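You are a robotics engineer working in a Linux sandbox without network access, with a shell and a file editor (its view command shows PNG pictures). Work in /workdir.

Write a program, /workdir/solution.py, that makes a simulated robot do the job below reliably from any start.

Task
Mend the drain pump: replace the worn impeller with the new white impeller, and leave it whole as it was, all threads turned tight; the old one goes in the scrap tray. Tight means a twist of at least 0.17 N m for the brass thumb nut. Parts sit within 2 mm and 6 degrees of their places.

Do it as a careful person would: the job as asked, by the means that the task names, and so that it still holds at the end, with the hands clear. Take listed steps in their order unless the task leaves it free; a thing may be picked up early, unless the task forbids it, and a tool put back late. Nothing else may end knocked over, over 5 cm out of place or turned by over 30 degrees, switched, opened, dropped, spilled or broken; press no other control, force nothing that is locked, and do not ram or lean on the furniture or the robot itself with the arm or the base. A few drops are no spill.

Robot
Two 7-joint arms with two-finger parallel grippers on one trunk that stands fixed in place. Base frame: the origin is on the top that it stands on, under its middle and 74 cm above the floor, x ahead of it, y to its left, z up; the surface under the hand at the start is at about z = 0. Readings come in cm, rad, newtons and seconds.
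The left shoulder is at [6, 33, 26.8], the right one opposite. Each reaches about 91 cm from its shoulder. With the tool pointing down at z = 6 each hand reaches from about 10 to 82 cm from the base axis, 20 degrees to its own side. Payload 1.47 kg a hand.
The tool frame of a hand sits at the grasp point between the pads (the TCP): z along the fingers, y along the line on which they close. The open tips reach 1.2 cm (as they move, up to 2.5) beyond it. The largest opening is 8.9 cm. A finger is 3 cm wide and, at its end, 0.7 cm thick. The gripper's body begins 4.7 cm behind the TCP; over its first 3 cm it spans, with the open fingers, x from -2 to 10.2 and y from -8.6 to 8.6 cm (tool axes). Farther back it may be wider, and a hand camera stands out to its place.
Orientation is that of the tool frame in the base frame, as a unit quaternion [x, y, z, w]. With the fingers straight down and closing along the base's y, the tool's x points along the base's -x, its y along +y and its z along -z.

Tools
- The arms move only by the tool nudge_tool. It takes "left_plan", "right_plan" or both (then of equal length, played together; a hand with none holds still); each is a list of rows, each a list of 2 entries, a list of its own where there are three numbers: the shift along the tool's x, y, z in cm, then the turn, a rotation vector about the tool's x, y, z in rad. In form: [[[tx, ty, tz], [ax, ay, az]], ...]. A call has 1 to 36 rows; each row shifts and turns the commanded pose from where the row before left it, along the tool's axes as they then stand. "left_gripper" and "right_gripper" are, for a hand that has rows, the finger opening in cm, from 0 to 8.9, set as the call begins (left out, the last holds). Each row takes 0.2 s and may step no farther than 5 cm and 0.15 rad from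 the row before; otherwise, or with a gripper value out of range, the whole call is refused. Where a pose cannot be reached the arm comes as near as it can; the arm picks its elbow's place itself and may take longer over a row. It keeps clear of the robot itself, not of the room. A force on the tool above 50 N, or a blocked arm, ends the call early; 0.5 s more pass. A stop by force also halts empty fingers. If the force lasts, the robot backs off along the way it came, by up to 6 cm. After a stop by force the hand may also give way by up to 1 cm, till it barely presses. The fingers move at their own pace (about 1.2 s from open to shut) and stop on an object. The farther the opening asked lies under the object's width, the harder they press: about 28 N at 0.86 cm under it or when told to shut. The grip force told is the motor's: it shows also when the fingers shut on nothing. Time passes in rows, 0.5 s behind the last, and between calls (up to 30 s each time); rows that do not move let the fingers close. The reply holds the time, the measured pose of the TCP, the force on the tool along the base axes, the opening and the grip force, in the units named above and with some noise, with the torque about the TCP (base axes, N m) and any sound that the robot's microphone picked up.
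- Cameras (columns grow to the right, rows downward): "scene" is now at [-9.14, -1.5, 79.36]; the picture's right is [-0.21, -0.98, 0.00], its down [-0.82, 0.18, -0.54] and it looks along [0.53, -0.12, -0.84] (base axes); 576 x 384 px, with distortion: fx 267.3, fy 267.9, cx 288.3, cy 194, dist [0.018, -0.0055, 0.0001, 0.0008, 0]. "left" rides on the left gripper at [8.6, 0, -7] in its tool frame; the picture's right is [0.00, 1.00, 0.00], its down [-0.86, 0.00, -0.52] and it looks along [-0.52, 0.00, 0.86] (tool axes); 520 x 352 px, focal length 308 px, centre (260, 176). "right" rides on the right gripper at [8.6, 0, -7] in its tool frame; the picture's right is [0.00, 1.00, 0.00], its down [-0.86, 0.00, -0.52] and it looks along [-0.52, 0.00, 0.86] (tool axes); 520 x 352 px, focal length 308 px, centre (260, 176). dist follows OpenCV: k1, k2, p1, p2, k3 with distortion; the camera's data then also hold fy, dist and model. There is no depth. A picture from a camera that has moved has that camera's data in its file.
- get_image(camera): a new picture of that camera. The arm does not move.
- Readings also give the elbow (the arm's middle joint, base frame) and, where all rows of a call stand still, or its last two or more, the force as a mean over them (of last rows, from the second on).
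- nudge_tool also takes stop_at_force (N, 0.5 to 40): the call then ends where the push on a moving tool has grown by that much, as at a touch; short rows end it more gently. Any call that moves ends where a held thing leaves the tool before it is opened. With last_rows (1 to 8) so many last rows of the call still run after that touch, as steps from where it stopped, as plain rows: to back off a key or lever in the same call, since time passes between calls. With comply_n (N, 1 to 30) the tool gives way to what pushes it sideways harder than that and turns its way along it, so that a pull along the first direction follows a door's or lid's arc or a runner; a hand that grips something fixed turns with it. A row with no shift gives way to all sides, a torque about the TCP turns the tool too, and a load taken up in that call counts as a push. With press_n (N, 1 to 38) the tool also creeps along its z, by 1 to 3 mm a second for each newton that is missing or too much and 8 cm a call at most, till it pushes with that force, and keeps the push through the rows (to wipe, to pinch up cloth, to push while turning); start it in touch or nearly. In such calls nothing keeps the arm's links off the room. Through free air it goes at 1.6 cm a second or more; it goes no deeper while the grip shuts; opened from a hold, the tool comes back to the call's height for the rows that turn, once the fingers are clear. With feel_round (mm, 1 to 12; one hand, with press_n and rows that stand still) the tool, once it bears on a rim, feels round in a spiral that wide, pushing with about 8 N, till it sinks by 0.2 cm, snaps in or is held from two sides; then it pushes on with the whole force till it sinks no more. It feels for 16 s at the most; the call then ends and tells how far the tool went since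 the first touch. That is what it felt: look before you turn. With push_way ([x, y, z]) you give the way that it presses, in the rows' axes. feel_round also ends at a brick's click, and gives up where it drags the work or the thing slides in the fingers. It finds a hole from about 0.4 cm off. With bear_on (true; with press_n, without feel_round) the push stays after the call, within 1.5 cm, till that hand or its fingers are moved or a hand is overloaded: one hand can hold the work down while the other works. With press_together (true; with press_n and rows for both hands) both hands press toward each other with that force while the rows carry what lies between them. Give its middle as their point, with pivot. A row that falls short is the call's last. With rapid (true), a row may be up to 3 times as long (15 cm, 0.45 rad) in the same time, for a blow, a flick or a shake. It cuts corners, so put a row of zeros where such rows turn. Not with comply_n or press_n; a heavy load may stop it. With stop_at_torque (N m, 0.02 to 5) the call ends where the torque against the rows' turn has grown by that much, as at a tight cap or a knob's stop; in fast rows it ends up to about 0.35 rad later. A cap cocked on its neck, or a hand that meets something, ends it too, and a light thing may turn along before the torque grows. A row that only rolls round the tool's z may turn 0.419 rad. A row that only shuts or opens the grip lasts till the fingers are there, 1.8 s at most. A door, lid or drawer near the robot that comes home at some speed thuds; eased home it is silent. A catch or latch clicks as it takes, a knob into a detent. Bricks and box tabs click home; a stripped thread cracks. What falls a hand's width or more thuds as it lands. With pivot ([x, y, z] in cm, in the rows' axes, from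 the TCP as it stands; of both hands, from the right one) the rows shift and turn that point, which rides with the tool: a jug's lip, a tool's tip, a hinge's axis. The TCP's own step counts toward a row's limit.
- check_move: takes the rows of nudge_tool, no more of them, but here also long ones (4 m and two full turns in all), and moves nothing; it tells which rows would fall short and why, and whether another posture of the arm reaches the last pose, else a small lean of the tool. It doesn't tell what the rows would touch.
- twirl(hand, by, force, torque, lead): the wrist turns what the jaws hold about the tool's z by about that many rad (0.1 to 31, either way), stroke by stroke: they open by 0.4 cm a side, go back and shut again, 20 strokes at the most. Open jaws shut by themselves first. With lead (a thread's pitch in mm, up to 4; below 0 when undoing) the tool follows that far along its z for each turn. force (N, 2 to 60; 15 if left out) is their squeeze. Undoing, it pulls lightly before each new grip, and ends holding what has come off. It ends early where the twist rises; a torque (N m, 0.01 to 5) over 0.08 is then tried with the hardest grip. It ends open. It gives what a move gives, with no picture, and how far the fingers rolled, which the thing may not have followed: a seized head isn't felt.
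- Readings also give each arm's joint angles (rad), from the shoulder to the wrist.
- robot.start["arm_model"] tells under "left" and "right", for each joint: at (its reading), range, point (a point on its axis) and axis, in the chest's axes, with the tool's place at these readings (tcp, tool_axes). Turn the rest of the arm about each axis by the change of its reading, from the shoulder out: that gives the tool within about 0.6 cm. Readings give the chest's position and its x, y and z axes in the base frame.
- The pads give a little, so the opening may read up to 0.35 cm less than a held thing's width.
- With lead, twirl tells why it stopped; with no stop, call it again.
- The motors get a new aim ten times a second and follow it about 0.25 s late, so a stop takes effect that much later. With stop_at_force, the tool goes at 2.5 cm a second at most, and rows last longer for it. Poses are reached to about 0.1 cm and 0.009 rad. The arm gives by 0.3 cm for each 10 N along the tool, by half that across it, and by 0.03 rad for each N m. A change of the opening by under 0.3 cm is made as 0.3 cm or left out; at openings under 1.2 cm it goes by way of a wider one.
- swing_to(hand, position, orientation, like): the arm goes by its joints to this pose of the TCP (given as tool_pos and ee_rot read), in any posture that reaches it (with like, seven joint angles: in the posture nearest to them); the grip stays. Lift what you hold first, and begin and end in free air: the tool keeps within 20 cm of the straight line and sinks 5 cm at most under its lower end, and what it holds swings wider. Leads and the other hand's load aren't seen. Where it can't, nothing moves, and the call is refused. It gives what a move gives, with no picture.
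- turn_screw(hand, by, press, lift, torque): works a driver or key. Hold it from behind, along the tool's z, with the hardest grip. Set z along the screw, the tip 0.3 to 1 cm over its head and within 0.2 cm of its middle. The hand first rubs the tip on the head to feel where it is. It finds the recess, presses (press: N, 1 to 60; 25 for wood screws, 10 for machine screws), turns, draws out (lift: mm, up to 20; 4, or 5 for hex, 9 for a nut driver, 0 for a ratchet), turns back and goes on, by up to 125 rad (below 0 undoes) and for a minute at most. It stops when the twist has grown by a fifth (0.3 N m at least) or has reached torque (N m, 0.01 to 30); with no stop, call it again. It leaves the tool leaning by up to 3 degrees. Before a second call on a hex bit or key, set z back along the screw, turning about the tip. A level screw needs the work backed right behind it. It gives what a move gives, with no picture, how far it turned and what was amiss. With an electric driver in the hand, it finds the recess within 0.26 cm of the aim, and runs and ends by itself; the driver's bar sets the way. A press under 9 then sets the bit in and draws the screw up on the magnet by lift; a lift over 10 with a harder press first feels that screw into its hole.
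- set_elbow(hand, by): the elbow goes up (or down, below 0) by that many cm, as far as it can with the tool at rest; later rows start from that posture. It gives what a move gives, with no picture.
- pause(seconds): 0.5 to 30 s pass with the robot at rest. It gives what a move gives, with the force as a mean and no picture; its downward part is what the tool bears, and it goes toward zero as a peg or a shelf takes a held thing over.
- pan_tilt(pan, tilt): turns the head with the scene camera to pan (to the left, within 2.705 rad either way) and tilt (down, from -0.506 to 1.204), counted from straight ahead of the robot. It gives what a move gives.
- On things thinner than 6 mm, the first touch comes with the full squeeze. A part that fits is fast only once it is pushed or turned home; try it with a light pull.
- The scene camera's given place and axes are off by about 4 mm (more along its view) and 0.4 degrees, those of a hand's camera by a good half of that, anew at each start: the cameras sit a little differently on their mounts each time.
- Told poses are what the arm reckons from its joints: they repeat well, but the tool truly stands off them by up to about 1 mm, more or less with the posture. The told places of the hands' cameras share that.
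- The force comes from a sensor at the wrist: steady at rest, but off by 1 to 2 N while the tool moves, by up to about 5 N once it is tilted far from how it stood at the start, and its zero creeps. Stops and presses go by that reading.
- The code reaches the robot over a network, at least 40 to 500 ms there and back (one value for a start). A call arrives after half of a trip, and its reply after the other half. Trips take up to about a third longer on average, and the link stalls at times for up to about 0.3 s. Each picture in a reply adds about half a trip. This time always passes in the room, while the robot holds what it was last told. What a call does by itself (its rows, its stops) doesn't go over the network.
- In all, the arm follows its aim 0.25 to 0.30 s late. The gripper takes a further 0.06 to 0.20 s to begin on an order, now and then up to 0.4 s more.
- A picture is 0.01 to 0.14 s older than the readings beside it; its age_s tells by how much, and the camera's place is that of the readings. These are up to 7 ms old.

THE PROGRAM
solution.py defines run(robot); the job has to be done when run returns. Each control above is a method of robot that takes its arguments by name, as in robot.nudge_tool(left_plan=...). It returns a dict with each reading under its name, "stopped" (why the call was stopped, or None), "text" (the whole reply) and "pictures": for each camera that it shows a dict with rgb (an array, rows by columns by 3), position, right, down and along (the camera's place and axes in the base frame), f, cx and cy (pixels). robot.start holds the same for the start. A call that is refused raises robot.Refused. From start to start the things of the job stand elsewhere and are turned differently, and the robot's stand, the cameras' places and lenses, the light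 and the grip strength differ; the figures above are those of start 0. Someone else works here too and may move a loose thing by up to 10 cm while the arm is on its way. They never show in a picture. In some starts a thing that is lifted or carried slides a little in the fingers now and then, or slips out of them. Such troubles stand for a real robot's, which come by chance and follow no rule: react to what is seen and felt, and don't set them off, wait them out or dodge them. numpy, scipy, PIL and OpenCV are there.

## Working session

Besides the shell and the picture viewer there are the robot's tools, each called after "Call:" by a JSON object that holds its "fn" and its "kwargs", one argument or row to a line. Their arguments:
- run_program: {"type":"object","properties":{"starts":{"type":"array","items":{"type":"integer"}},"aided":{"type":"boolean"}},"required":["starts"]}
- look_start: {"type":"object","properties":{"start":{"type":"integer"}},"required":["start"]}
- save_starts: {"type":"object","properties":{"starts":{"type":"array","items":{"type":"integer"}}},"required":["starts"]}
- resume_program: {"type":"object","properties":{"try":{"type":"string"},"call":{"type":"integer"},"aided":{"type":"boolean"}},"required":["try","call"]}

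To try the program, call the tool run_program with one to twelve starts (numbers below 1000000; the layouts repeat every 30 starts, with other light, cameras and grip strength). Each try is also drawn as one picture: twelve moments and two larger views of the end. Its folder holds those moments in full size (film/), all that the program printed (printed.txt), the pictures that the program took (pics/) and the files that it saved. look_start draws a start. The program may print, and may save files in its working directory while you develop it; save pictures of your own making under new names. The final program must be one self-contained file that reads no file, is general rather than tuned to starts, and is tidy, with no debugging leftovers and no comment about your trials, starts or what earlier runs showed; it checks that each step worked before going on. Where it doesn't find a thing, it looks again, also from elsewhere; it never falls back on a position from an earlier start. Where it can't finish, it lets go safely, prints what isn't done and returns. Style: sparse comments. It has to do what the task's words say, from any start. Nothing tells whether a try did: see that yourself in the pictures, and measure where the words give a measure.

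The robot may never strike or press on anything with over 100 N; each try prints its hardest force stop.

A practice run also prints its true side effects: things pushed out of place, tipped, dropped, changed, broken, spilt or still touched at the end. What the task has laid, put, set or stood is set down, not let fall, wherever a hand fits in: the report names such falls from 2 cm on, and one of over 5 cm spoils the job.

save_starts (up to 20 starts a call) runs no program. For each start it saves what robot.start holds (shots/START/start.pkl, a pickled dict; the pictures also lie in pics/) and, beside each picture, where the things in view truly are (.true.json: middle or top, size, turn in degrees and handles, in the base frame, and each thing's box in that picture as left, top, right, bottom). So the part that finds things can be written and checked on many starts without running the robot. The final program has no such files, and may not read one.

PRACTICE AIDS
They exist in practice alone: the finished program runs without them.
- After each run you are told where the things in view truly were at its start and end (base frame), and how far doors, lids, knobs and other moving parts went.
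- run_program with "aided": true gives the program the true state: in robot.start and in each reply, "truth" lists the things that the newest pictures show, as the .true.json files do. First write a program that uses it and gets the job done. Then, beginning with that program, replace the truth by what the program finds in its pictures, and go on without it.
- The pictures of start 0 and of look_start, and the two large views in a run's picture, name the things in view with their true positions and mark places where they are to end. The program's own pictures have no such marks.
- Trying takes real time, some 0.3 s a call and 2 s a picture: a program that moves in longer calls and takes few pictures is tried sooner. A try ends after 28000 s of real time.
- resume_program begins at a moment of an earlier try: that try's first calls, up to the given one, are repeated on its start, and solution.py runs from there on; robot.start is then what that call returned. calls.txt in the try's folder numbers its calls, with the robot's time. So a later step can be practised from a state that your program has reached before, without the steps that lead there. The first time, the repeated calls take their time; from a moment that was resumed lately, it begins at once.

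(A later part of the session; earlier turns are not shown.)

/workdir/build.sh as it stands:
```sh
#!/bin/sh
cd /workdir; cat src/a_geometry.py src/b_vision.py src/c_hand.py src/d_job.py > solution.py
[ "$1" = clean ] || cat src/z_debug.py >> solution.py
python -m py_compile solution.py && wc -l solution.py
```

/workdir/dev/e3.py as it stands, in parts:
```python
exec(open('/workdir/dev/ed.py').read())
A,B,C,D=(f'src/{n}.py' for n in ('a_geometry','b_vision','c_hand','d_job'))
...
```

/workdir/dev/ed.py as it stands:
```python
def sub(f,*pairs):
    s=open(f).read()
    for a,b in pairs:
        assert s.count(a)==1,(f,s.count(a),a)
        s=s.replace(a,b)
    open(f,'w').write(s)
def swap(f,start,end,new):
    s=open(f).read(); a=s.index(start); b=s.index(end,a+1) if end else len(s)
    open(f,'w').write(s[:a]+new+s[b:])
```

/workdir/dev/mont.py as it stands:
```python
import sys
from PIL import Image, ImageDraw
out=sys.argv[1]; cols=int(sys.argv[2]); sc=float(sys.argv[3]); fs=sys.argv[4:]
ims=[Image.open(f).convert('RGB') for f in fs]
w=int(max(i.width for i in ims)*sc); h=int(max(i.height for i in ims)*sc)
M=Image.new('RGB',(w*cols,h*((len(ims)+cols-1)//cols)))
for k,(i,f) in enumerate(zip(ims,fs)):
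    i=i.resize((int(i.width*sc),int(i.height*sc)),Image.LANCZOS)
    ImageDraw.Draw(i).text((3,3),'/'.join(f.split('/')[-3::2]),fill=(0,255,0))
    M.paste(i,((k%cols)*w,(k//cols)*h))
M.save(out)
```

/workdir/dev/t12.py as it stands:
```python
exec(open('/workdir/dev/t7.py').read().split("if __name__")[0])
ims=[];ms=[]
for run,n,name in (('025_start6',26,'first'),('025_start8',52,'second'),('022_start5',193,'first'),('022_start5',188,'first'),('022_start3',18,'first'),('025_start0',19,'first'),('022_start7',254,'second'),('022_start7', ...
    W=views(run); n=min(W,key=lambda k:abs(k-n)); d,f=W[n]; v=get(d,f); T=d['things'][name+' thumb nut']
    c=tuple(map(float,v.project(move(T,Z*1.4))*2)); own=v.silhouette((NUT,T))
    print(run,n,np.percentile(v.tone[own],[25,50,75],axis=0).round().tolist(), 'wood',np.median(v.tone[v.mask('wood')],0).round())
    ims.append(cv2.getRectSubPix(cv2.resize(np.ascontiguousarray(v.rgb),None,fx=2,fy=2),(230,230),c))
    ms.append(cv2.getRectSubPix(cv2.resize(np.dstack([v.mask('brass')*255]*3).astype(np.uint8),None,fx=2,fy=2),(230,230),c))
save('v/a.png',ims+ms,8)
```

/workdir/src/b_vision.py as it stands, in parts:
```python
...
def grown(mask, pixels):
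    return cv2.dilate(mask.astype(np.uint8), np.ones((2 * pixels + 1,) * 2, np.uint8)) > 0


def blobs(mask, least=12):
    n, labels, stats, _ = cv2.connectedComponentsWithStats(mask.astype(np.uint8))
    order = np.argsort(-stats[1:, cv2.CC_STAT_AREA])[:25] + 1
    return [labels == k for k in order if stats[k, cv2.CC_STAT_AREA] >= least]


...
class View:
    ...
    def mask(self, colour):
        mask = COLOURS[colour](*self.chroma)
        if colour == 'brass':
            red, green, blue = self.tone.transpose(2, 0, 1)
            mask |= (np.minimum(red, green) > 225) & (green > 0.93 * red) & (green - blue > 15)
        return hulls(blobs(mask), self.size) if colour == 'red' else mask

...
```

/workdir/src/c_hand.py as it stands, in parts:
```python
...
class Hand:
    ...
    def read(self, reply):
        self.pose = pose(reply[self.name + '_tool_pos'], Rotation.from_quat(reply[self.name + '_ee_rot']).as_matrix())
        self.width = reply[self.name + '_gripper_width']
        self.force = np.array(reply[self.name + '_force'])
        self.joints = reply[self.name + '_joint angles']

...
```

View /workdir/v/a.png

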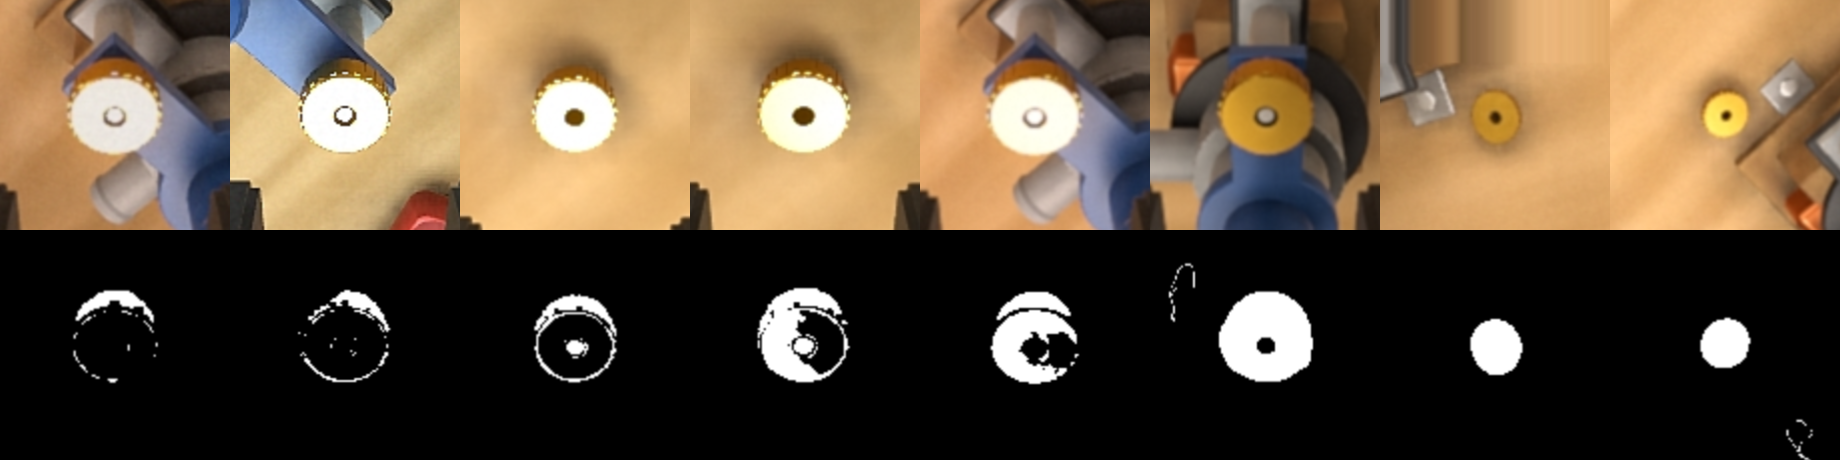

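```bash
cd /workdir && python3 - <<'EOF'
exec(open('/workdir/dev/ed.py').read())
B='src/b_vision.py'
sub(B,('''            red, green, blue = self.tone.transpose(2, 0, 1)
            mask |= (np.minimum(red, green) > 225) & (green > 0.93 * red) & (green - blue > 15)
''','''            sides = cv2.morphologyEx(mask.astype(np.uint8), cv2.MORPH_OPEN, np.ones((3, 3), np.uint8)) > 0
            for glare in blobs(self.mask('glare')):
                if np.count_nonzero(grown(glare, 5) & sides) > 0.02 * np.count_nonzero(glare):
                    mask |= grown(glare, 1)
'''),
("""    'pale':""","""    'glare': lambda r, b, light: (r < -0.08) & (r > -0.4) & (b < 0.6) & (light > 0.25),
    'pale':"""))
EOF
./build.sh; python3 dev/t12.py >/dev/null; python3 dev/t11.py | sed 's/np.float64//g' | grep nut
```

```text
1298 solution.py
('thumb nut', np.True_) 94 share [((0.84), (0.55), '025_start0', 51), ((0.85), (0.61), '022_start1', 44), ((0.85), (0.82), '025_start8', 52), ((0.86), (0.63), '022_start5', 18)] 
('thumb nut', np.False_) 20 share [((0.0), (0.01), '022_start7', 250), ((0.0), (0.06), '022_start7', 245), ((0.93), (0.7), '022_start27', 191), ((0.95), (0.61), '022_start7', 206)] 
```

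View /workdir/v/a.png

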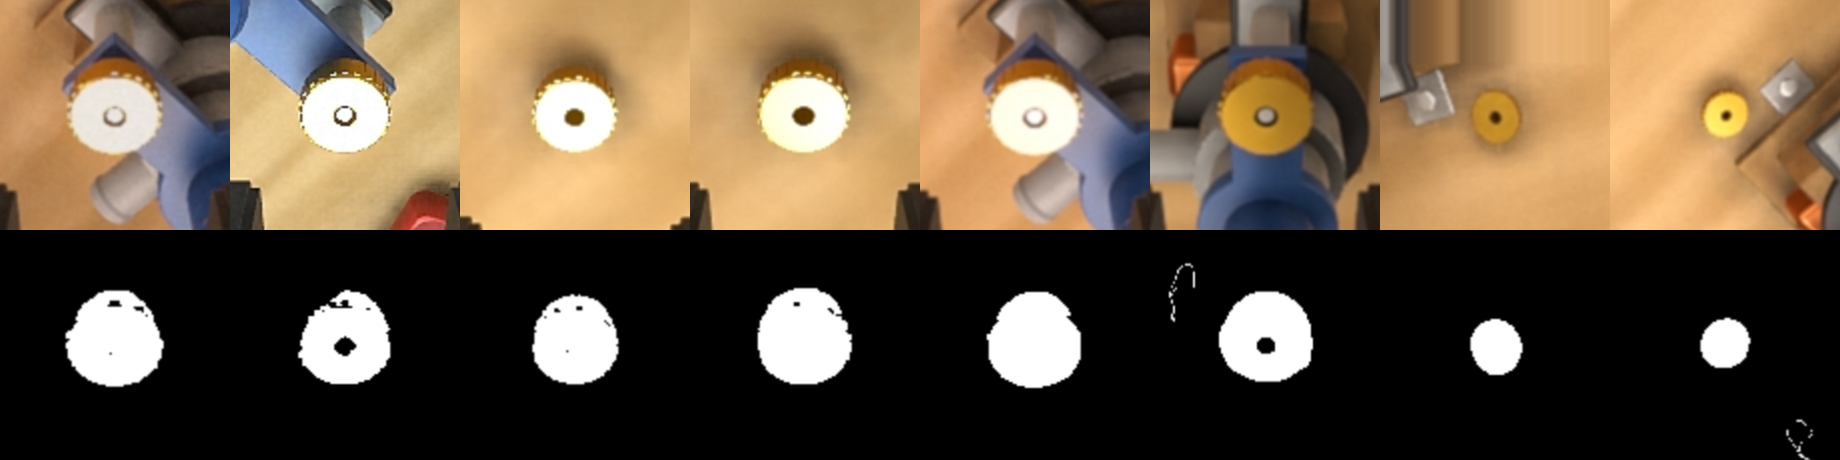

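Call:
{"fn": "run_program", "kwargs": {
  "starts": [0,2,3,4,7,9,15,12,13,6,8,10],
  "aided": true
}}

```text
start 0: the program ran to its end; ended at 1072 s after 240 calls; force stops 0; side effects: none; picture: runs/026_start0/film.png
truly, at the start (base frame, cm): white impeller middle [52.2, 5.6, 1.2], turned 81.0 degrees; pump housing middle [35.3, -10.0, 9.4], turned -90.0 degrees; inlet lid middle [36.8, -10.0, 13.6], turned -90.0 degrees; brass thumb nut middle [36.8, -4.6, 13.5], turned -90.0 degrees; brass thumb nut middle [36.8, -15.4, 13.5], turned -90.0 degrees; scrap tray middle [32.1, -39.8, 1.4], turned -91.0 degrees; leaflet middle [61.3, -22.8, 13.3], turned -95.0 degrees
truly, at the end (base frame, cm): white impeller middle [36.8, -10.0, 8.0], turned 90.0 degrees; pump housing middle [35.4, -9.9, 9.4], turned -90.0 degrees; inlet lid middle [36.8, -10.0, 13.6], turned -90.0 degrees; brass thumb nut middle [36.8, -4.6, 13.6], turned -75.0 degrees; brass thumb nut middle [36.8, -15.4, 13.6], turned 133.0 degrees; worn impeller middle [32.3, -39.7, 1.6], turned -136.0 degrees; scrap tray inside top [32.1, -39.8, 0.3], turned -91.0 degrees
cpu 14

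start 2: the program ran to its end; ended at 1163 s after 298 calls; force stops 0; side effects: none; picture: runs/026_start2/film.png
truly, at the start (base frame, cm): white impeller middle [22.6, 33.6, 1.2], turned 84.0 degrees; pump housing middle [30.3, -10.0, 9.4], turned -90.0 degrees; inlet lid middle [31.8, -10.0, 13.6], turned -90.0 degrees; brass thumb nut middle [31.8, -4.6, 13.5], turned -90.0 degrees; brass thumb nut middle [31.8, -15.4, 13.5], turned -90.0 degrees; scrap tray inside top [26.3, -41.7, 0.3], turned -70.0 degrees; leaflet middle [53.0, -0.5, 13.3], turned -86.0 degrees; scrap tray middle [26.3, -41.7, 1.4], turned -70.0 degrees
truly, at the end (base frame, cm): pump housing middle [30.3, -10.0, 9.4], turned -90.0 degrees; inlet lid middle [31.8, -9.9, 13.6], turned -90.0 degrees; brass thumb nut middle [31.8, -4.6, 13.6], turned 142.0 degrees; brass thumb nut middle [31.8, -15.4, 13.6], turned 132.0 degrees; worn impeller middle [26.8, -41.6, 1.6], turned -160.0 degrees; scrap tray inside top [26.3, -41.7, 0.3], turned -70.0 degrees; scrap tray middle [26.3, -41.7, 1.4], turned -70.0 degrees
Trying again: the second thumb nut slipped out of the fingers.
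Trying again: the worn impeller did not meet the surface where it should.
cpu 19

start 3: the program ran to its end; ended at 1036 s after 243 calls; force stops 0; side effects: none; picture: runs/026_start3/film.png
truly, at the start (base frame, cm): white impeller middle [31.9, 24.1, 1.2], turned 70.0 degrees; pump housing middle [35.3, 5.0, 9.4], turned -90.0 degrees; inlet lid middle [36.8, 5.0, 13.6], turned -90.0 degrees; brass thumb nut middle [36.8, 10.4, 13.5], turned -90.0 degrees; brass thumb nut middle [36.8, -0.4, 13.5], turned -90.0 degrees; scrap tray inside top [26.2, -21.4, 0.3], turned -120.0 degrees; leaflet middle [60.3, 14.8, 13.3], turned -107.0 degrees; scrap tray middle [26.2, -21.4, 1.4], turned -120.0 degrees
truly, at the end (base frame, cm): pump housing middle [35.4, 5.0, 9.4], turned -90.0 degrees; inlet lid middle [36.9, 5.0, 13.6], turned -90.0 degrees; brass thumb nut middle [36.8, 10.4, 13.6], turned -73.0 degrees; brass thumb nut middle [36.8, -0.4, 13.6], turned -92.0 degrees; worn impeller middle [26.1, -21.9, 1.6], turned -119.0 degrees; scrap tray inside top [26.2, -21.4, 0.3], turned -120.0 degrees
cpu 14

start 4: the program ran to its end; ended at 1608 s after 356 calls; force stops 0; side effects: none; picture: runs/026_start4/film.png
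truly, at the start (base frame, cm): white impeller middle [30.7, 17.6, 1.2], turned 127.0 degrees; pump housing middle [30.3, 5.0, 9.4], turned -90.0 degrees; inlet lid middle [31.8, 5.0, 13.6], turned -90.0 degrees; brass thumb nut middle [31.8, 10.4, 13.5], turned -90.0 degrees; brass thumb nut middle [31.8, -0.4, 13.5], turned -90.0 degrees; scrap tray inside top [34.1, -25.3, 0.3], turned -112.0 degrees; scrap tray middle [34.1, -25.3, 1.4], turned -112.0 degrees; leaflet middle [63.1, 7.0, 13.3], turned -90.0 degrees
truly, at the end (base frame, cm): white impeller middle [31.8, 5.0, 7.9], turned 90.0 degrees; pump housing middle [30.3, 5.0, 9.4], turned -90.0 degrees; inlet lid middle [31.8, 5.0, 13.6], turned -90.0 degrees; brass thumb nut middle [31.8, 10.4, 13.6], turned -106.0 degrees; brass thumb nut middle [31.8, -0.4, 13.6], turned -153.0 degrees; worn impeller middle [34.2, -24.9, 1.6], turned -113.0 degrees; scrap tray inside top [34.1, -25.3, 0.3], turned -112.0 degrees
Trying again: the second thumb nut does not come off its thread.
Trying again: the second thumb nut has moved.
Trying again: the second thumb nut has moved.
Trying again: the second thumb nut has moved.
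Trying again: the second thumb nut cannot be made out on its seat.
Trying again: the second thumb nut has moved.
Trying again: the second thumb nut has moved.
Trying again: the second thumb nut has moved.
Trying again: the lid slipped out of the fingers.
Trying again: the lid has moved.
Trying again: the lid slipped out of the fingers.
cpu 20

start 7: the program ran to its end; ended at 238 s after 142 calls; force stops 10, the hardest at 72 N; side effects: none; picture: runs/026_start7/film.png
truly, at the start (base frame, cm): white impeller middle [41.1, -4.3, 1.2], turned -165.0 degrees; pump housing middle [30.3, -5.0, 9.4], turned -90.0 degrees; inlet lid middle [31.8, -5.0, 13.6], turned -90.0 degrees; brass thumb nut middle [31.8, 0.4, 13.5], turned -90.0 degrees; brass thumb nut middle [31.8, -10.4, 13.5], turned -90.0 degrees; scrap tray inside top [27.9, -26.9, 0.3], turned -76.0 degrees; scrap tray middle [27.9, -26.9, 1.4], turned -76.0 degrees
truly, at the end (base frame, cm): white impeller middle [41.1, -4.3, 1.2], turned -165.0 degrees; pump housing middle [30.3, -5.0, 9.4], turned -90.0 degrees; inlet lid middle [31.8, -5.0, 13.6], turned -90.0 degrees; brass thumb nut middle [31.8, 0.4, 13.5], turned -90.0 degrees; brass thumb nut middle [31.8, -10.4, 13.5], turned -90.0 degrees; scrap tray inside top [27.9, -26.9, 0.3], turned -76.0 degrees
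Trying again: the left arm did not get to its goal.
Trying again: the left arm did not get to its goal.
Trying again: the left arm did not get to its goal.
Trying again: the left arm did not get to its goal.
Trying again: the left arm did not get to its goal.
Trying again: the left arm did not get to its goal.
Trying again: the left arm did not get to its goal.
Trying again: the left arm did not get to its goal.
Trying again: the left arm did not get to its goal.
Trying again: the left arm did not get to its goal.
Stopped: the step kept failing. Not done: find the pump and the white impeller; take off the first thumb nut; take off the second thumb nut; take off the lid; take off the housing; put the worn impell
cpu 20

start 9: the program ran to its end; ended at 1252 s after 318 calls; force stops 0; side effects: none; picture: runs/026_start9/film.png
truly, at the start (base frame, cm): white impeller middle [30.9, 15.8, 1.2], turned -106.0 degrees; pump housing middle [35.3, 0.0, 9.4], turned -90.0 degrees; inlet lid middle [36.8, 0.0, 13.6], turned -90.0 degrees; brass thumb nut middle [36.8, 5.4, 13.5], turned -90.0 degrees; brass thumb nut middle [36.8, -5.4, 13.5], turned -90.0 degrees; scrap tray inside top [30.0, -33.1, 0.3], turned -100.0 degrees; leaflet middle [56.4, 1.3, 13.3], turned -76.0 degrees
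truly, at the end (base frame, cm): pump housing middle [35.4, -0.1, 9.4], turned -90.0 degrees; inlet lid middle [36.8, 0.0, 13.6], turned -90.0 degrees; brass thumb nut middle [36.8, 5.4, 13.6], turned -62.0 degrees; brass thumb nut middle [36.8, -5.4, 13.6], turned -126.0 degrees; worn impeller middle [30.1, -32.9, 1.6], turned -146.0 degrees; scrap tray inside top [30.0, -33.1, 0.3], turned -100.0 degrees
Trying again: the lid has moved.
Trying again: the lid has moved.
Trying again: the lid has moved.
Trying again: the lid has moved.
Trying again: the lid has moved.
Trying again: the lid has moved.
Trying again: the lid has moved.
Trying again: the lid has moved.
cpu 17

start 15: the program ran to its end; ended at 2511 s after 368 calls; force stops 0; side effects: none; picture: runs/026_start15/film.png
truly, at the start (base frame, cm): white impeller middle [11.9, 14.3, 1.2], turned -126.0 degrees; pump housing middle [20.3, 0.0, 9.4], turned -90.0 degrees; inlet lid middle [21.8, 0.0, 13.6], turned -90.0 degrees; brass thumb nut middle [21.8, 5.4, 13.5], turned -90.0 degrees; brass thumb nut middle [21.8, -5.4, 13.5], turned -90.0 degrees; scrap tray inside top [32.4, -30.9, 0.3], turned -115.0 degrees; leaflet middle [45.7, 0.0, 13.3], turned -88.0 degrees; scrap tray middle [32.4, -30.9, 1.4], turned -115.0 degrees
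truly, at the end (base frame, cm): white impeller middle [21.8, 0.0, 8.0], turned 180.0 degrees; pump housing middle [20.4, 0.0, 9.4], turned -90.0 degrees; inlet lid middle [21.8, 0.1, 13.6], turned -90.0 degrees; brass thumb nut middle [21.8, 5.4, 13.6], turned 25.0 degrees; brass thumb nut middle [21.8, -5.4, 13.6], turned -62.0 degrees; worn impeller middle [32.7, -30.8, 1.6], turned -160.0 degrees; scrap tray inside top [32.4, -30.9, 0.3], turned -115.0 degrees
Trying again: the first thumb nut is not on its seat.
Trying again: the first thumb nut is not on its seat.
Trying again: the first thumb nut is not on its seat.
cpu 18

start 12: the program ran to its end; ended at 431 s after 120 calls; force stops 0; side effects: none; picture: runs/026_start12/film.png
truly, at the start (base frame, cm): white impeller middle [28.5, 7.6, 1.2], turned 112.0 degrees; pump housing middle [35.3, -5.0, 9.4], turned -90.0 degrees; inlet lid middle [36.8, -5.0, 13.6], turned -90.0 degrees; brass thumb nut middle [36.8, 0.4, 13.5], turned -90.0 degrees; brass thumb nut middle [36.8, -10.4, 13.5], turned -90.0 degrees; scrap tray inside top [36.5, -30.5, 0.3], turned -59.0 degrees; scrap tray middle [36.5, -30.5, 1.4], turned -59.0 degrees
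truly, at the end (base frame, cm): white impeller middle [28.5, 7.6, 1.2], turned 112.0 degrees; pump housing middle [35.3, -5.0, 9.4], turned -90.0 degrees; inlet lid middle [36.8, -5.0, 13.6], turned -90.0 degrees; brass thumb nut middle [30.2, -18.4, 1.3], turned 161.0 degrees; brass thumb nut middle [36.8, -10.4, 13.5], turned -90.0 degrees; scrap tray inside top [36.5, -30.5, 0.3], turned -59.0 degrees
Trying again: the first thumb nut slipped out of the fingers.
Stopped: the first thumb nut was not found within reach. Not done: take off the first thumb nut; take off the second thumb nut; take off the lid; take off the housing; put the worn impeller in the scr
cpu 12

start 13: the program ran to its end; ended at 851 s after 231 calls; force stops 0; side effects: none; picture: runs/026_start13/film.png
truly, at the start (base frame, cm): white impeller middle [25.5, 8.4, 1.2], turned 21.0 degrees; pump housing middle [35.3, -5.0, 9.4], turned -90.0 degrees; inlet lid middle [36.8, -5.0, 13.6], turned -90.0 degrees; brass thumb nut middle [36.8, 0.4, 13.5], turned -90.0 degrees; brass thumb nut middle [36.8, -10.4, 13.5], turned -90.0 degrees; scrap tray inside top [36.5, -37.0, 0.3], turned -109.0 degrees; scrap tray middle [36.5, -37.0, 1.4], turned -109.0 degrees; leaflet middle [61.6, -0.8, 13.3], turned -79.0 degrees
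truly, at the end (base frame, cm): white impeller middle [22.6, 29.7, 1.3], turned 89.0 degrees; pump housing middle [36.7, 16.0, 2.6], turned -90.0 degrees; inlet lid middle [42.1, -19.9, 2.2], turned -180.0 degrees; brass thumb nut middle [24.0, 0.0, 0.8], turned 19.0 degrees; brass thumb nut middle [22.0, -8.0, 0.8], turned -31.0 degrees; worn impeller middle [36.8, -36.9, 1.6], turned -152.0 degrees; scrap tray inside top [36.5, -37.0, 0.3], turned -109.0 degrees
Trying again: the white impeller slipped out of the fingers.
Trying again: the left arm did not get to its goal.
Trying again: the left arm did not get to its goal.
Trying again: the left arm did not get to its goal.
Trying again: the left arm did not get to its goal.
Trying again: the left arm did not get to its goal.
Trying again: the left arm did not get to its goal.
Trying again: the left arm did not get to its goal.
Trying again: the left arm did not get to its goal.
Trying again: the left arm did not get to its goal.
Stopped: the step kept failing. Not done: fit the white impeller; fit the housing; fit the lid; fit the first thumb nut; fit the second thumb nut.
cpu 21

start 6: the program ran to its end; ended at 1134 s after 253 calls; force stops 0; side effects: none; picture: runs/026_start6/film.png
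truly, at the start (base frame, cm): white impeller middle [25.5, 17.6, 1.2], turned 148.0 degrees; pump housing middle [25.3, -5.0, 9.4], turned -90.0 degrees; inlet lid middle [26.8, -5.0, 13.6], turned -90.0 degrees; brass thumb nut middle [26.8, 0.4, 13.5], turned -90.0 degrees; brass thumb nut middle [26.8, -10.4, 13.5], turned -90.0 degrees; scrap tray inside top [34.2, -32.9, 0.3], turned -73.0 degrees; leaflet middle [52.5, 0.5, 13.3], turned -78.0 degrees
truly, at the end (base frame, cm): pump housing middle [25.4, -5.0, 9.4], turned -90.0 degrees; inlet lid middle [26.8, -5.0, 13.6], turned -90.0 degrees; brass thumb nut middle [26.8, 0.4, 13.6], turned 118.0 degrees; brass thumb nut middle [26.8, -10.4, 13.6], turned -135.0 degrees; worn impeller middle [34.4, -32.6, 1.6], turned -119.0 degrees; scrap tray inside top [34.2, -32.9, 0.3], turned -73.0 degrees
cpu 15

start 8: the program ran to its end; ended at 3842 s after 595 calls; force stops 0; side effects: none; picture: runs/026_start8/film.png
truly, at the start (base frame, cm): white impeller middle [36.5, 28.8, 1.2], turned -18.0 degrees; pump housing middle [35.3, 0.0, 9.4], turned -90.0 degrees; inlet lid middle [36.8, 0.0, 13.6], turned -90.0 degrees; brass thumb nut middle [36.8, 5.4, 13.5], turned -90.0 degrees; brass thumb nut middle [36.8, -5.4, 13.5], turned -90.0 degrees; scrap tray inside top [26.7, -25.0, 0.3], turned -69.0 degrees; scrap tray middle [26.7, -25.0, 1.4], turned -69.0 degrees; leaflet middle [62.2, 0.0, 13.3], turned -77.0 degrees
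truly, at the end (base frame, cm): pump housing middle [35.4, 0.0, 9.4], turned -91.0 degrees; inlet lid middle [36.8, 0.1, 13.6], turned -90.0 degrees; brass thumb nut middle [36.8, 5.4, 13.6], turned -69.0 degrees; brass thumb nut middle [36.8, -5.4, 13.6], turned -149.0 degrees; worn impeller middle [26.5, -25.3, 1.6], turned -115.0 degrees; scrap tray inside top [26.7, -25.0, 0.3], turned -69.0 degrees
Trying again: the lid has moved.
Trying again: the second thumb nut slipped out of the fingers.
Trying again: the second thumb nut has moved.
Trying again: the second thumb nut does not get tight.
Trying again: the second thumb nut does not get tight.
Trying again: the second thumb nut has moved.
Trying again: the second thumb nut does not get tight.
Trying again: the second thumb nut does not get tight.
Trying again: the second thumb nut does not get tight.
Trying again: the second thumb nut does not get tight.
Trying again: the second thumb nut has moved.
Stopped: the step kept failing. Not done: fit the second thumb nut.
cpu 22

start 10: the program ran to its end; ended at 1137 s after 253 calls; force stops 0; side effects: none; picture: runs/026_start10/film.png
truly, at the start (base frame, cm): white impeller middle [27.3, 13.8, 1.2], turned 155.0 degrees; pump housing middle [35.3, 5.0, 9.4], turned -90.0 degrees; inlet lid middle [36.8, 5.0, 13.6], turned -90.0 degrees; brass thumb nut middle [36.8, 10.4, 13.5], turned -90.0 degrees; brass thumb nut middle [36.8, -0.4, 13.5], turned -90.0 degrees; scrap tray inside top [26.7, -25.4, 0.3], turned -82.0 degrees; scrap tray middle [26.7, -25.4, 1.4], turned -82.0 degrees; leaflet middle [63.4, -1.3, 13.3], turned -103.0 degrees
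truly, at the end (base frame, cm): white impeller middle [36.8, 5.0, 8.0], turned -90.0 degrees; pump housing middle [35.4, 5.0, 9.4], turned -90.0 degrees; inlet lid middle [36.8, 4.9, 13.6], turned -90.0 degrees; brass thumb nut middle [36.8, 10.4, 13.6], turned -67.0 degrees; brass thumb nut middle [36.8, -0.4, 13.6], turned 142.0 degrees; worn impeller middle [26.6, -25.7, 1.6], turned -128.0 degrees; scrap tray inside top [26.7, -25.4, 0.3], turned -82.0 degrees
cpu 16
```

```bash
cd /workdir; head -36 runs/026_start7/trace.txt | cut -c1-380; python3 dev/mont.py v/a.png 2 1.0 runs/026_start7/pics/005_scene.png runs/026_start7/film/03*.png
```

```text
== survey 
#1 nudge l n21  t5 p[21.99, 64.0, 37.98] y2.20 l[0.0, 0.0] F[-0.2, 0.1, 0.2] w8.88 g0.1 j7 -1.798 
#2 nudge r n17  t9 p[22.03, -64.04, 38.08] y4.08 l[-0.0, 0.01] F[0.5, -0.2, 0.2] w8.88 g0.0 j7 -1.45 
#3 pan_tilt {'pan': 0.0, 'tilt': 1.0}
#4 get_image {'camera': 'scene'}
   sightings scrap tray ['[26.78, -26.81, 0.0] yaw 103.8 tilt 0.0', '[26.82, -26.9, 0.0] yaw 103.9 tilt 0.0']
   sightings white impeller []
== calibrate 
#5 nudge l n25 {'left_gripper': 7.0} t16 p[30.59, -5.05, 22.89] y-0.40 l[-0.0, 0.01] F[0.2, 0.3, 0.0] w6.99 g0.1 j7 -2.56 
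#6 get_image {'camera': 'left'}
#7 nudge l n12 {'left_gripper': 7.0} t20 p[30.61, -5.09, 22.9] y1.11 l[-0.0, -0.0] F[0.0, 0.1, 0.1] w6.99 g0.1 j7 -1.052 
#8 get_image {'camera': 'left'}
#9 nudge l n12 {'left_gripper': 7.0} t23 p[30.63, -5.06, 22.92] y2.61 l[-0.0, -0.0] F[0.0, 0.1, 0.3] w6.99 g0.1 j7 0.443 
#10 get_image {'camera': 'left'}
#11 nudge l n12 {'left_gripper': 7.0} t26 p[30.59, -5.07, 22.94] y4.10 l[-0.0, -0.0] F[-0.2, 0.0, 0.2] w6.99 g0.1 j7 1.937 
#12 get_image {'camera': 'left'}
     adjust 0.65 [0.094, -0.381, 0.013, -0.003, -0.295, 0.147, 0.602, -0.003, -0.004, -0.001]
     adjust 0.61 [0.093, -0.382, 0.014, -0.003, -0.299, 0.149, 0.606, -0.003, -0.004, -0.001]
     adjust 0.65 [0.423, 0.031, 0.014, -0.018, -0.296, 0.147, 0.603, -0.003, -0.004, -0.001]
     adjust 0.61 [0.423, 0.029, 0.014, -0.018, -0.3, 0.149, 0.606, -0.003, -0.004, -0.001]
== approach white impeller
#13 nudge l n33 {'left_gripper': 7.0} t36 p[31.64, -4.98, 24.83] y-0.07 l[0.0, 0.0] F[0.0, 0.0, 0.1] w6.99 g0.0 j7 -2.255 
#14 get_image {'camera': 'left'}
   sightings white impeller ['[76.67, 9.42, 0.0] yaw 53.7 tilt 0.0', '[76.86, 9.41, 0.0] yaw 51.9 tilt 0.0']
#15 check_move left left hand would fall short: row 21, 22, 23, 24, 25, 26, 27, 28, 29, 30 (row 21: the arm is stretched; short by 1.7 cm and 0.122 rad; no clear posture reaches the last pose from here; it does with the tool turned by [0.087, -0.524, 0.0] rad about the base axes)
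#16 check_move left left hand would fall short: row 15, 16, 17, 18, 19, 20, 21, 22, 23, 24, 25, 26, 27, 28 (row 15: the arm is stretched; short by 1.7 cm and 0.087 rad; no clear posture reaches the last pose from here; it does with the tool turned by [0.087, -0.524, 0.0] rad about the base axes)
#17 check_move left left hand would fall short: row 21, 22, 23, 24, 25, 26, 27, 28, 29, 30 (row 21: the arm is stretched; short by 1.8 cm and 0.122 rad; no clear posture reaches the last pose from here; it does with the tool turned by [0.087, -0.524, 0.0] rad about the base axes)
#18 check_move left left hand would fall short: row 15, 16, 17, 18, 19, 20, 21, 22, 23, 24, 25, 26, 27, 28 (row 15: the arm is stretched; short by 1.8 cm and 0.087 rad; no clear posture reaches the last pose from here; it does with the tool turned by [0.087, -0.524, 0.0] rad about the base axes)
#20 nudge l n28 {'left_gripper': 5.4} t42 p[70.98, 5.78, 29.49] y2.22 l[0.04, 0.31] F[0.6, -0.5, -0.8] w5.4 g0.0 j7 -0.618 stops so far: 1, the hardest at 65 N | stopped in row 23 (left hand): the force on the tool passed its limit at 65 N (the readings are from after the stop); the commanded pose is now the measured one
!! approach: the left arm did not get to its goal [([41.1, -4.3, 1.2], -165.0, 0, [0.0, 2.3])]
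Trying again: the left arm did not get to its goal.
#21 nudge l n1 {'left_gripper': 6.6000000000000005} t44 p[70.86, 5.66, 29.67] y2.23 l[0.03, 0.31] F[-3.3, -0.6, -0.6] w6.55 g0.1 j7 -0.611 stops so far: 1, the hardest at 65 N
== survey 
#22 nudge l n26  t50 p[21.95, 64.0, 38.47] y2.20 l[-0.01, 0.0] F[0.3, 0.0, 0.1] w6.59 g0.0 j7 -1.676 stops so far: 1, the hardest at 65 N
#23 pan_tilt {'pan': 0.0, 'tilt': 1.0}
#24 get_image {'camera': 'scene'}Traceback (most recent call last):
  File "/workdir/dev/mont.py", line 4, in <module>
    ims=[Image.open(f).convert('RGB') for f in fs]
         ~~~~~~~~~~^^^
    fp = builtins.open(filename, "rb")
FileNotFoundError: [Errno 2] No such file or directory: 'runs/026_start7/pics/005_scene.png'
```

View /workdir/v/a.png

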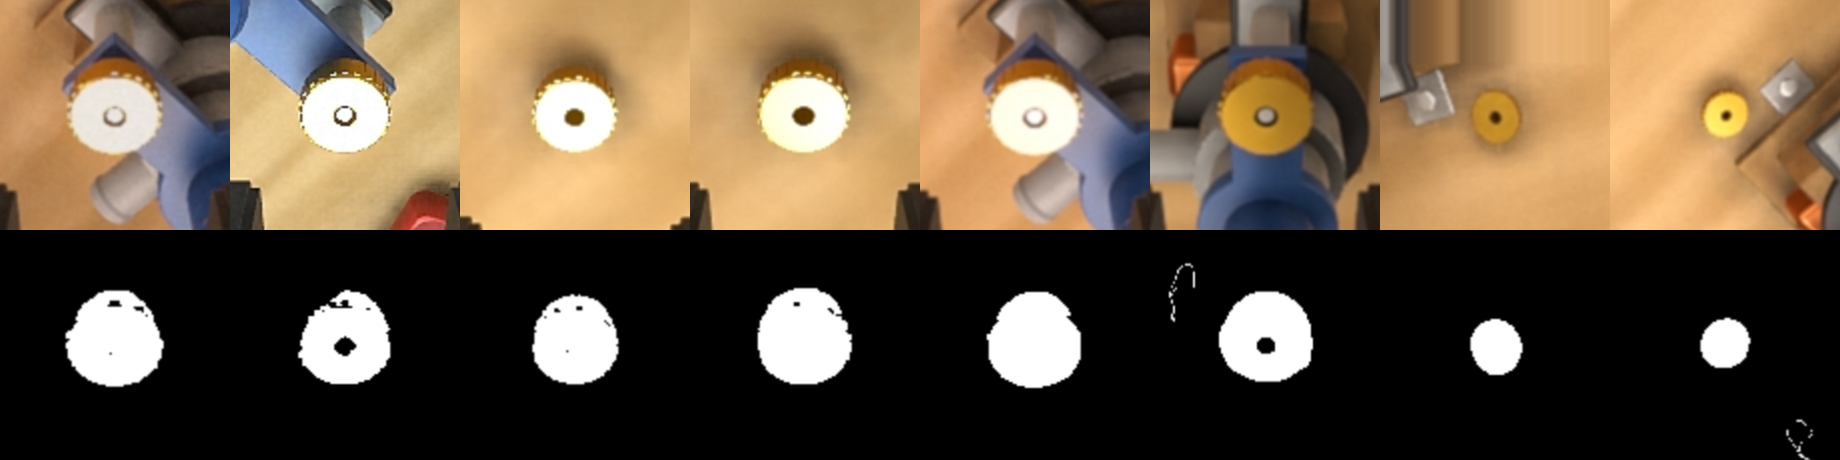

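```bash
cd /workdir && t(){ sed 's/ | stops so far.*//; s/; the commanded pose.*//; s/stopped in row/STOP/; s/the force on the tool changed by as much as was asked/force/' | cut -c1-${1:-250}; }; echo START4; grep -n -A22 "== unscrew second" runs/026_start4/trace.txt | head -34 | t 420; echo; grep -n -B4 "^!!" runs/026_start4/trace.txt | sed -n 12,30p | t 200
```

```text
START4
85:== unscrew second thumb nut
86-#47 twirl r n0 {'by': -31, 'force': 25, 'lead': -1} t328 p[31.87, -0.37, 15.9] y0.26 l[0.0, 0.01] F[0.1, -0.4, 0.2] w3.76 g0.0 j7 -2.546 fingers rolled: -16.755 | strokes: 6
87-#48 nudge r n1 {'right_gripper': 3.7} t329 p[31.87, -0.37, 15.9] y0.26 l[0.0, 0.01] F[0.3, -0.3, 0.3] w3.76 g0.2 j7 -2.546 
88-#49 nudge r n1  t330 p[31.86, -0.38, 15.89] y0.26 l[-0.0, -0.0] F[0.1, -0.3, 0.1] w3.76 g0.1 j7 -2.55 
89-#50 twirl r n0 {'by': -31, 'force': 25, 'lead': -1} t392 p[31.86, -0.35, 16.16] y0.43 l[0.0, -0.0] F[0.0, -0.4, 0.1] w3.76 g0.2 j7 -2.695 fingers rolled: -12.741 | strokes: 5
90-#51 nudge r n1 {'right_gripper': 3.7} t393 p[31.86, -0.35, 16.16] y0.43 l[0.0, -0.0] F[0.2, -0.4, -0.1] w3.76 g0.0 j7 -2.695 
91-#52 nudge r n1  t394 p[31.86, -0.35, 16.16] y0.43 l[0.0, -0.0] F[0.2, -0.3, 0.3] w3.76 g0.0 j7 -2.695 
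92-#53 twirl r n0 {'by': -31, 'force': 25, 'lead': -1} t464 p[31.78, -0.43, 16.27] y3.96 l[0.0, -0.0] F[0.5, -0.8, 0.1] w3.68 g0.1 j7 0.033 fingers rolled: -10.873 | strokes: 6
93-#54 nudge r n1 {'right_gripper': 3.7} t465 p[31.78, -0.43, 16.27] y3.96 l[0.0, -0.0] F[0.2, -0.5, 0.4] w3.68 g0.0 j7 0.033 
94-#55 nudge r n1  t466 p[31.78, -0.43, 16.27] y3.96 l[0.0, -0.0] F[0.2, -0.6, 0.0] w3.68 g0.0 j7 0.033 
95-#56 twirl r n0 {'by': -31, 'force': 25, 'lead': -1} t542 p[31.78, -0.4, 16.5] y0.45 l[0.0, 0.0] F[0.4, -0.5, 0.2] w3.76 g0.1 j7 -2.721 fingers rolled: -15.376 | strokes: 7
96-#57 nudge r n1 {'right_gripper': 3.7} t543 p[31.77, -0.4, 16.5] y0.45 l[0.0, 0.0] F[0.5, -0.6, -0.1] w3.76 g0.1 j7 -2.721 
97-#58 nudge r n1  t544 p[31.78, -0.4, 16.5] y0.45 l[0.0, 0.0] F[0.2, -0.3, -0.1] w3.76 g0.1 j7 -2.721 
98-#59 twirl r n0 {'by': -31, 'force': 25, 'lead': -1} t615 p[31.82, -0.37, 16.7] y0.44 l[-0.0, 0.0] F[0.6, -0.4, 0.2] w3.76 g0.0 j7 -2.717 fingers rolled: -12.584 | strokes: 6
99-#60 nudge r n1 {'right_gripper': 3.7} t616 p[31.82, -0.37, 16.7] y0.44 l[-0.0, 0.0] F[0.5, -0.5, 0.1] w3.76 g0.0 j7 -2.717 
100-#61 nudge r n1  t617 p[31.82, -0.37, 16.7] y0.44 l[-0.0, 0.0] F[0.6, -0.4, 0.1] w3.76 g0.0 j7 -2.717 
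101-#62 twirl r n0 {'by': -31, 'force': 25, 'lead': -1} t696 p[31.8, -0.4, 16.81] y-1.52 l[-0.01, 0.01] F[0.3, -0.6, 0.0] w3.68 g0.1 j7 -0.764 fingers rolled: -10.629 | strokes: 7
102-#63 nudge r n1 {'right_gripper': 3.7} t697 p[31.8, -0.4, 16.81] y-1.52 l[-0.01, 0.01] F[0.6, -0.7, -0.4] w3.68 g0.1 j7 -0.764 
103-#64 nudge r n1  t698 p[31.82, -0.38, 16.83] y-1.52 l[0.0, -0.0] F[0.4, -0.5, -0.3] w3.68 g0.1 j7 -0.761 
104-#65 twirl r n0 {'by': -31, 'force': 25, 'lead': -1} t773 p[31.74, -0.42, 16.97] y0.36 l[-0.0, 0.0] F[0.3, -0.5, 0.1] w3.76 g0.1 j7 -2.635 fingers rolled: -14.504 | strokes: 7
105-#66 nudge r n1 {'right_gripper': 3.7} t774 p[31.74, -0.42, 16.97] y0.36 l[-0.0, 0.0] F[0.6, -0.5, 0.0] w3.76 g0.1 j7 -2.635 
106-#67 nudge r n1  t774 p[31.86, -0.42, 16.96] y0.36 l[-0.0, 0.0] F[0.4, -0.3, -0.1] w3.76 g0.1 j7 -2.637 
107-!! unscrew: the second thumb nut does not come off its thread [([20.1, -4.0, 0.8], -111.0, 0, [0.0, 1.5]), ([31.8, -0.4, 14.1], 27.0, 0, [13.4, 14.9])]
--
222:== unscrew second thumb nut
223-#129 twirl r n0 {'by': -31, 'force': 25, 'lead': -1} t904 p[31.9, -0.32, 16.3] y0.42 l[0.01, -0.01] F[0.5, -0.2, -0.8] w2.44 g28.2 j7 -2.691 fingers rolled: -8.57 | strokes: 6 | stopped: it has come off its thread and is still held
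224-#130 nudge r n8 {'stop_at_force': 40} t907 p[31.92, -0.29, 18.39] y0.42 l[0.01, -0.01] F[0.6, -0.3, -0.8] w2.44 g27.3 j7 -2.702 
225-== park second thumb nut
226-#131 get_image {'camera': 'right'}
227-     refine 0.16 [31.67, -0.41, 15.58] yaw 0.0 tilt 0.0 moved [-0.0, 0.01, -0.0]
228-     refine 0.35 [31.49, -0.47, 15.53] yaw -0.0 tilt 3.8 moved [-0.18, -0.06, -0.05]
229-     refine 0.76 [31.82, -0.32, 16.02] yaw 0.1 tilt 0.8 moved [-0.12, -0.03, 0.1]
230-   held [0.12, 0.03, 2.37] [0.005, -0.007, -0.42] [31.82, -0.32, 16.02] yaw 0.1 tilt 0.8 [([20.1, -4.0, 0.8], -111.0, 0, [0.0, 1.5]), ([31.8, -0.4, 16.8], -135.0, 0, [16.1, 17.6])]
231-#133 nudge r n10  t912 p[18.24, 8.08, 9.42] y0.42 l[0.0, 0.01] F[0.8, -0.5, -0.6] w2.44 g27.8 j7 -2.234 

--
133-#82 nudge r n8 {'stop_at_force': 6} t796 p[32.09, -0.56, 15.68] y-0.78 l[0.0, -0.0] F[0.7, -0.5, -0.1] w3.68 g0.1 j7 -1.494 
134-#83 get_image {'camera': 'right'}
135-     refine 0.24 [32.25, -0.75, 12.8] yaw 0.0 tilt 0.0 moved [0.18, -0.19, 0.0]
136-   recognised second thumb nut None [([20.1, -4.0, 0.8], -111.0, 0, [0.0, 1.5]), ([31.8, -0.4, 14.1], 27.0, 0, [13.4, 14.9])]
137:!! fetch: the second thumb nut has moved [([20.1, -4.0, 0.8], -111.0, 0, [0.0, 1.5]), ([31.8, -0.4, 14.1], 27.0, 0, [13.4, 14.9])]
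--
148-#90 nudge r n8 {'stop_at_force': 6} t806 p[32.07, -0.53, 15.67] y-0.78 l[0.0, -0.0] F[0.4, -0.2, 0.1] w3.68 g0.0 j7 -1.492 
149-#91 get_image {'camera': 'right'}
150-     refine 0.27 [32.28, -0.7, 12.8] yaw 0.0 tilt 0.0 moved [0.19, -0.16, 0.0]
151-   recognised second thumb nut None [([20.1, -4.0, 0.8], -111.0, 0, [0.0, 1.5]), ([31.8, -0.4, 14.1], 27.0, 0, [13.4, 14.9])]
152:!! fetch: the second thumb nut has moved [([20.1, -4.0, 0.8], -111.0, 0, [0.0, 1.5]), ([31.8, -0.4, 14.1], 27.0, 0, [13.4, 14.9])]
--
158-#95 nudge r n7 {'right_gripper': 3.7} t814 p[32.12, -0.57, 21.68] y4.71 l[-0.0, 0.0] F[0.6, -0.1, 0.0] w3.68 g0.1 j7 -0.742 
159-#96 get_image {'camera': 'right'}
160-     refine 0.37 [31.87, -0.67, 12.8] yaw 0.0 tilt 0.0 moved [0.05, -0.28, 0.0]
161-   recognised second thumb nut None [([20.1, -4.0, 0.8], -111.0, 0, [0.0, 1.5]), ([31.8, -0.4, 14.1], 27.0, 0, [13.4, 14.9])]
162:!! approach: the second thumb nut cannot be made out on its seat [([20.1, -4.0, 0.8], -111.0, 0, [0.0, 1.5]), ([31.8, -0.4, 14.1], 27.0, 0, [13.4, 14.9])]
--
```

```bash
cd /workdir && t(){ sed 's/ | stops so far.*//; s/; the commanded pose.*//; s/stopped in row/STOP/; s/the force on the tool changed by as much as was asked/force/' | cut -c1-${1:-250}; }; echo START9;  grep -n -B12 -m1 "^!!" runs/026_start9/trace.txt | t 200; echo START15; grep -n -B22 -m1 "^!!" runs/026_start15/trace.txt | t 330
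```

```text
START9
338-== approach lid
339-#177 nudge l n8 {'left_gripper': 4.25} t756 p[23.98, -10.0, 10.44] y-0.01 l[-0.0, 0.01] F[0.8, -0.6, -0.2] w4.29 g0.1 j7 -2.035 
340-#178 get_image {'camera': 'left'}
341-   sightings lid ['[24.15, -10.09, -0.0] yaw 0.0 tilt 0.0', '[24.15, -10.09, -0.0] yaw 180.0 tilt 0.0']
342-     refine 0.75 [24.0, -10.06, 0.0] yaw -0.4 tilt 0.0 moved [-0.15, 0.03, 0.0]
343-     refine 0.75 [24.0, -10.06, 0.0] yaw 179.6 tilt 0.0 moved [-0.15, 0.03, 0.0]
344-   recognised lid [24.0, -10.06, 0.0] yaw -0.4 tilt 0.0 [([24.0, -10.1, 2.2], -90.0, 0, [0.0, 4.4])]
345-#179 nudge l n2  t757 p[24.03, -10.03, 7.31] y-0.01 l[-0.0, 0.0] F[1.0, -1.1, 0.0] w4.29 g0.1 j7 -2.061 
346-#180 nudge l n8 {'stop_at_force': 6} t759 p[24.03, -10.03, 4.3] y-0.01 l[-0.0, 0.0] F[0.9, -0.8, -0.1] w4.29 g0.2 j7 -2.087 
347-#181 get_image {'camera': 'left'}
348-   sightings lid []
349-   recognised lid None [([24.0, -10.1, 2.2], -90.0, 0, [0.0, 4.4])]
350:!! fetch: the lid has moved [([24.0, -10.1, 2.2], -90.0, 0, [0.0, 4.4])]
START15
395-#195 nudge r n9 {'stop_at_force': 8} t721 p[21.85, 5.33, 16.21] y-0.78 l[-0.0, -0.0] F[-0.9, 0.2, 1.0] w2.48 g27.7 j7 -1.677 STOP 7 (right hand): force
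396-#196 nudge r n1 {'right_gripper': 3.7} t722 p[21.85, 5.33, 16.2] y-0.78 l[-0.0, -0.0] F[-0.3, 0.2, 0.5] w3.67 g0.0 j7 -1.677 
397-== tighten first thumb nut
398-#197 nudge r n1 {'right_gripper': 3.7} t723 p[21.85, 5.33, 16.2] y-0.78 l[-0.0, -0.0] F[-0.3, 0.2, 0.5] w3.67 g0.1 j7 -1.677 
399-#198 nudge r n1  t724 p[21.85, 5.33, 16.2] y-0.78 l[-0.0, -0.0] F[-0.3, 0.2, 0.7] w3.67 g0.1 j7 -1.677 
400-#199 twirl r n0 {'by': 31, 'force': 15, 'lead': 1, 'torque': 0.3} t788 p[21.84, 5.42, 15.93] y3.58 l[0.0, 0.0] F[0.0, 0.2, 0.5] w3.76 g0.0 j7 0.035 fingers rolled: 17.628 | strokes: 7
401-#200 nudge r n1 {'right_gripper': 3.7} t789 p[21.84, 5.42, 15.93] y3.58 l[0.0, 0.0] F[0.0, 0.2, 0.5] w3.76 g0.1 j7 0.035 
402-#201 nudge r n1  t790 p[21.78, 5.41, 15.93] y3.58 l[0.0, 0.0] F[-0.2, -0.2, 0.6] w3.76 g0.1 j7 0.037 
403-#202 twirl r n0 {'by': 31, 'force': 15, 'lead': 1, 'torque': 0.3} t855 p[21.82, 5.42, 15.82] y3.23 l[0.01, -0.0] F[-0.1, 0.1, 0.3] w3.76 g0.0 j7 0.374 fingers rolled: 16.057 | strokes: 6
404-#203 nudge r n1 {'right_gripper': 3.7} t856 p[21.82, 5.42, 15.82] y3.23 l[0.01, -0.0] F[-0.2, 0.1, 0.4] w3.76 g0.0 j7 0.374 
405-#204 nudge r n1  t857 p[21.82, 5.41, 15.81] y3.23 l[0.0, -0.0] F[-0.2, 0.1, 0.3] w3.76 g0.1 j7 0.38 
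406-#205 twirl r n0 {'by': 31, 'force': 15, 'lead': 1, 'torque': 0.3} t925 p[21.84, 5.41, 15.71] y-0.99 l[0.0, 0.0] F[-0.3, 0.2, 0.2] w3.67 g0.0 j7 -1.251 fingers rolled: 6.981 | strokes: 8 | stopped: the twist at the wrist rose to the torque asked for
407-#206 nudge r n1 {'right_gripper': 3.7} t926 p[21.84, 5.41, 15.71] y-0.99 l[0.0, 0.0] F[-0.4, 0.2, 0.2] w3.67 g0.0 j7 -1.251 
408-#207 nudge r n1  t927 p[21.86, 5.41, 15.72] y-0.99 l[0.0, 0.0] F[-0.3, 0.3, 0.3] w3.67 g0.1 j7 -1.272 
409-#208 nudge r n4  t928 p[21.79, 5.35, 15.61] y-1.46 l[0.0, -0.0] F[-0.5, 0.1, 0.2] w3.67 g0.0 j7 -0.929 
410-#209 nudge r n1 {'right_gripper': 0.0} t930 p[21.83, 5.36, 15.62] y-1.46 l[-0.0, -0.0] F[1.2, 0.3, 0.2] w2.45 g27.5 j7 -0.93 
411-#210 nudge r n33 {'stop_at_torque': 0.27} t931 p[21.82, 5.37, 15.62] y-1.47 l[-0.0, -0.0] F[0.0, -0.3, 1.1] w2.45 g28.1 j7 -0.925 STOP 2 (right hand): the torque grew by the amount asked
412-#211 nudge r n1 {'right_gripper': 3.7} t932 p[21.82, 5.37, 15.62] y-1.47 l[-0.0, -0.0] F[-0.3, 0.1, 0.4] w3.67 g0.1 j7 -0.927 
413-#212 nudge r n6 {'stop_at_force': 15} t935 p[21.85, 5.35, 21.67] y-1.47 l[-0.0, -0.0] F[-0.3, 0.1, 0.3] w3.67 g0.2 j7 -0.979 
414-== check_seat first thumb nut
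415-#213 get_image {'camera': 'right'}
416-     refine 0.75 [21.85, 5.5, 12.99] yaw -90.2 tilt 1.2 moved [0.01, 0.11, 0.19]
417:!! check_seat: the first thumb nut is not on its seat [([21.8, 5.4, 13.6], 86.0, 0, [12.8, 14.3]), ([28.0, -14.0, 0.8], -91.0, 0, [0.0, 1.5])]
```

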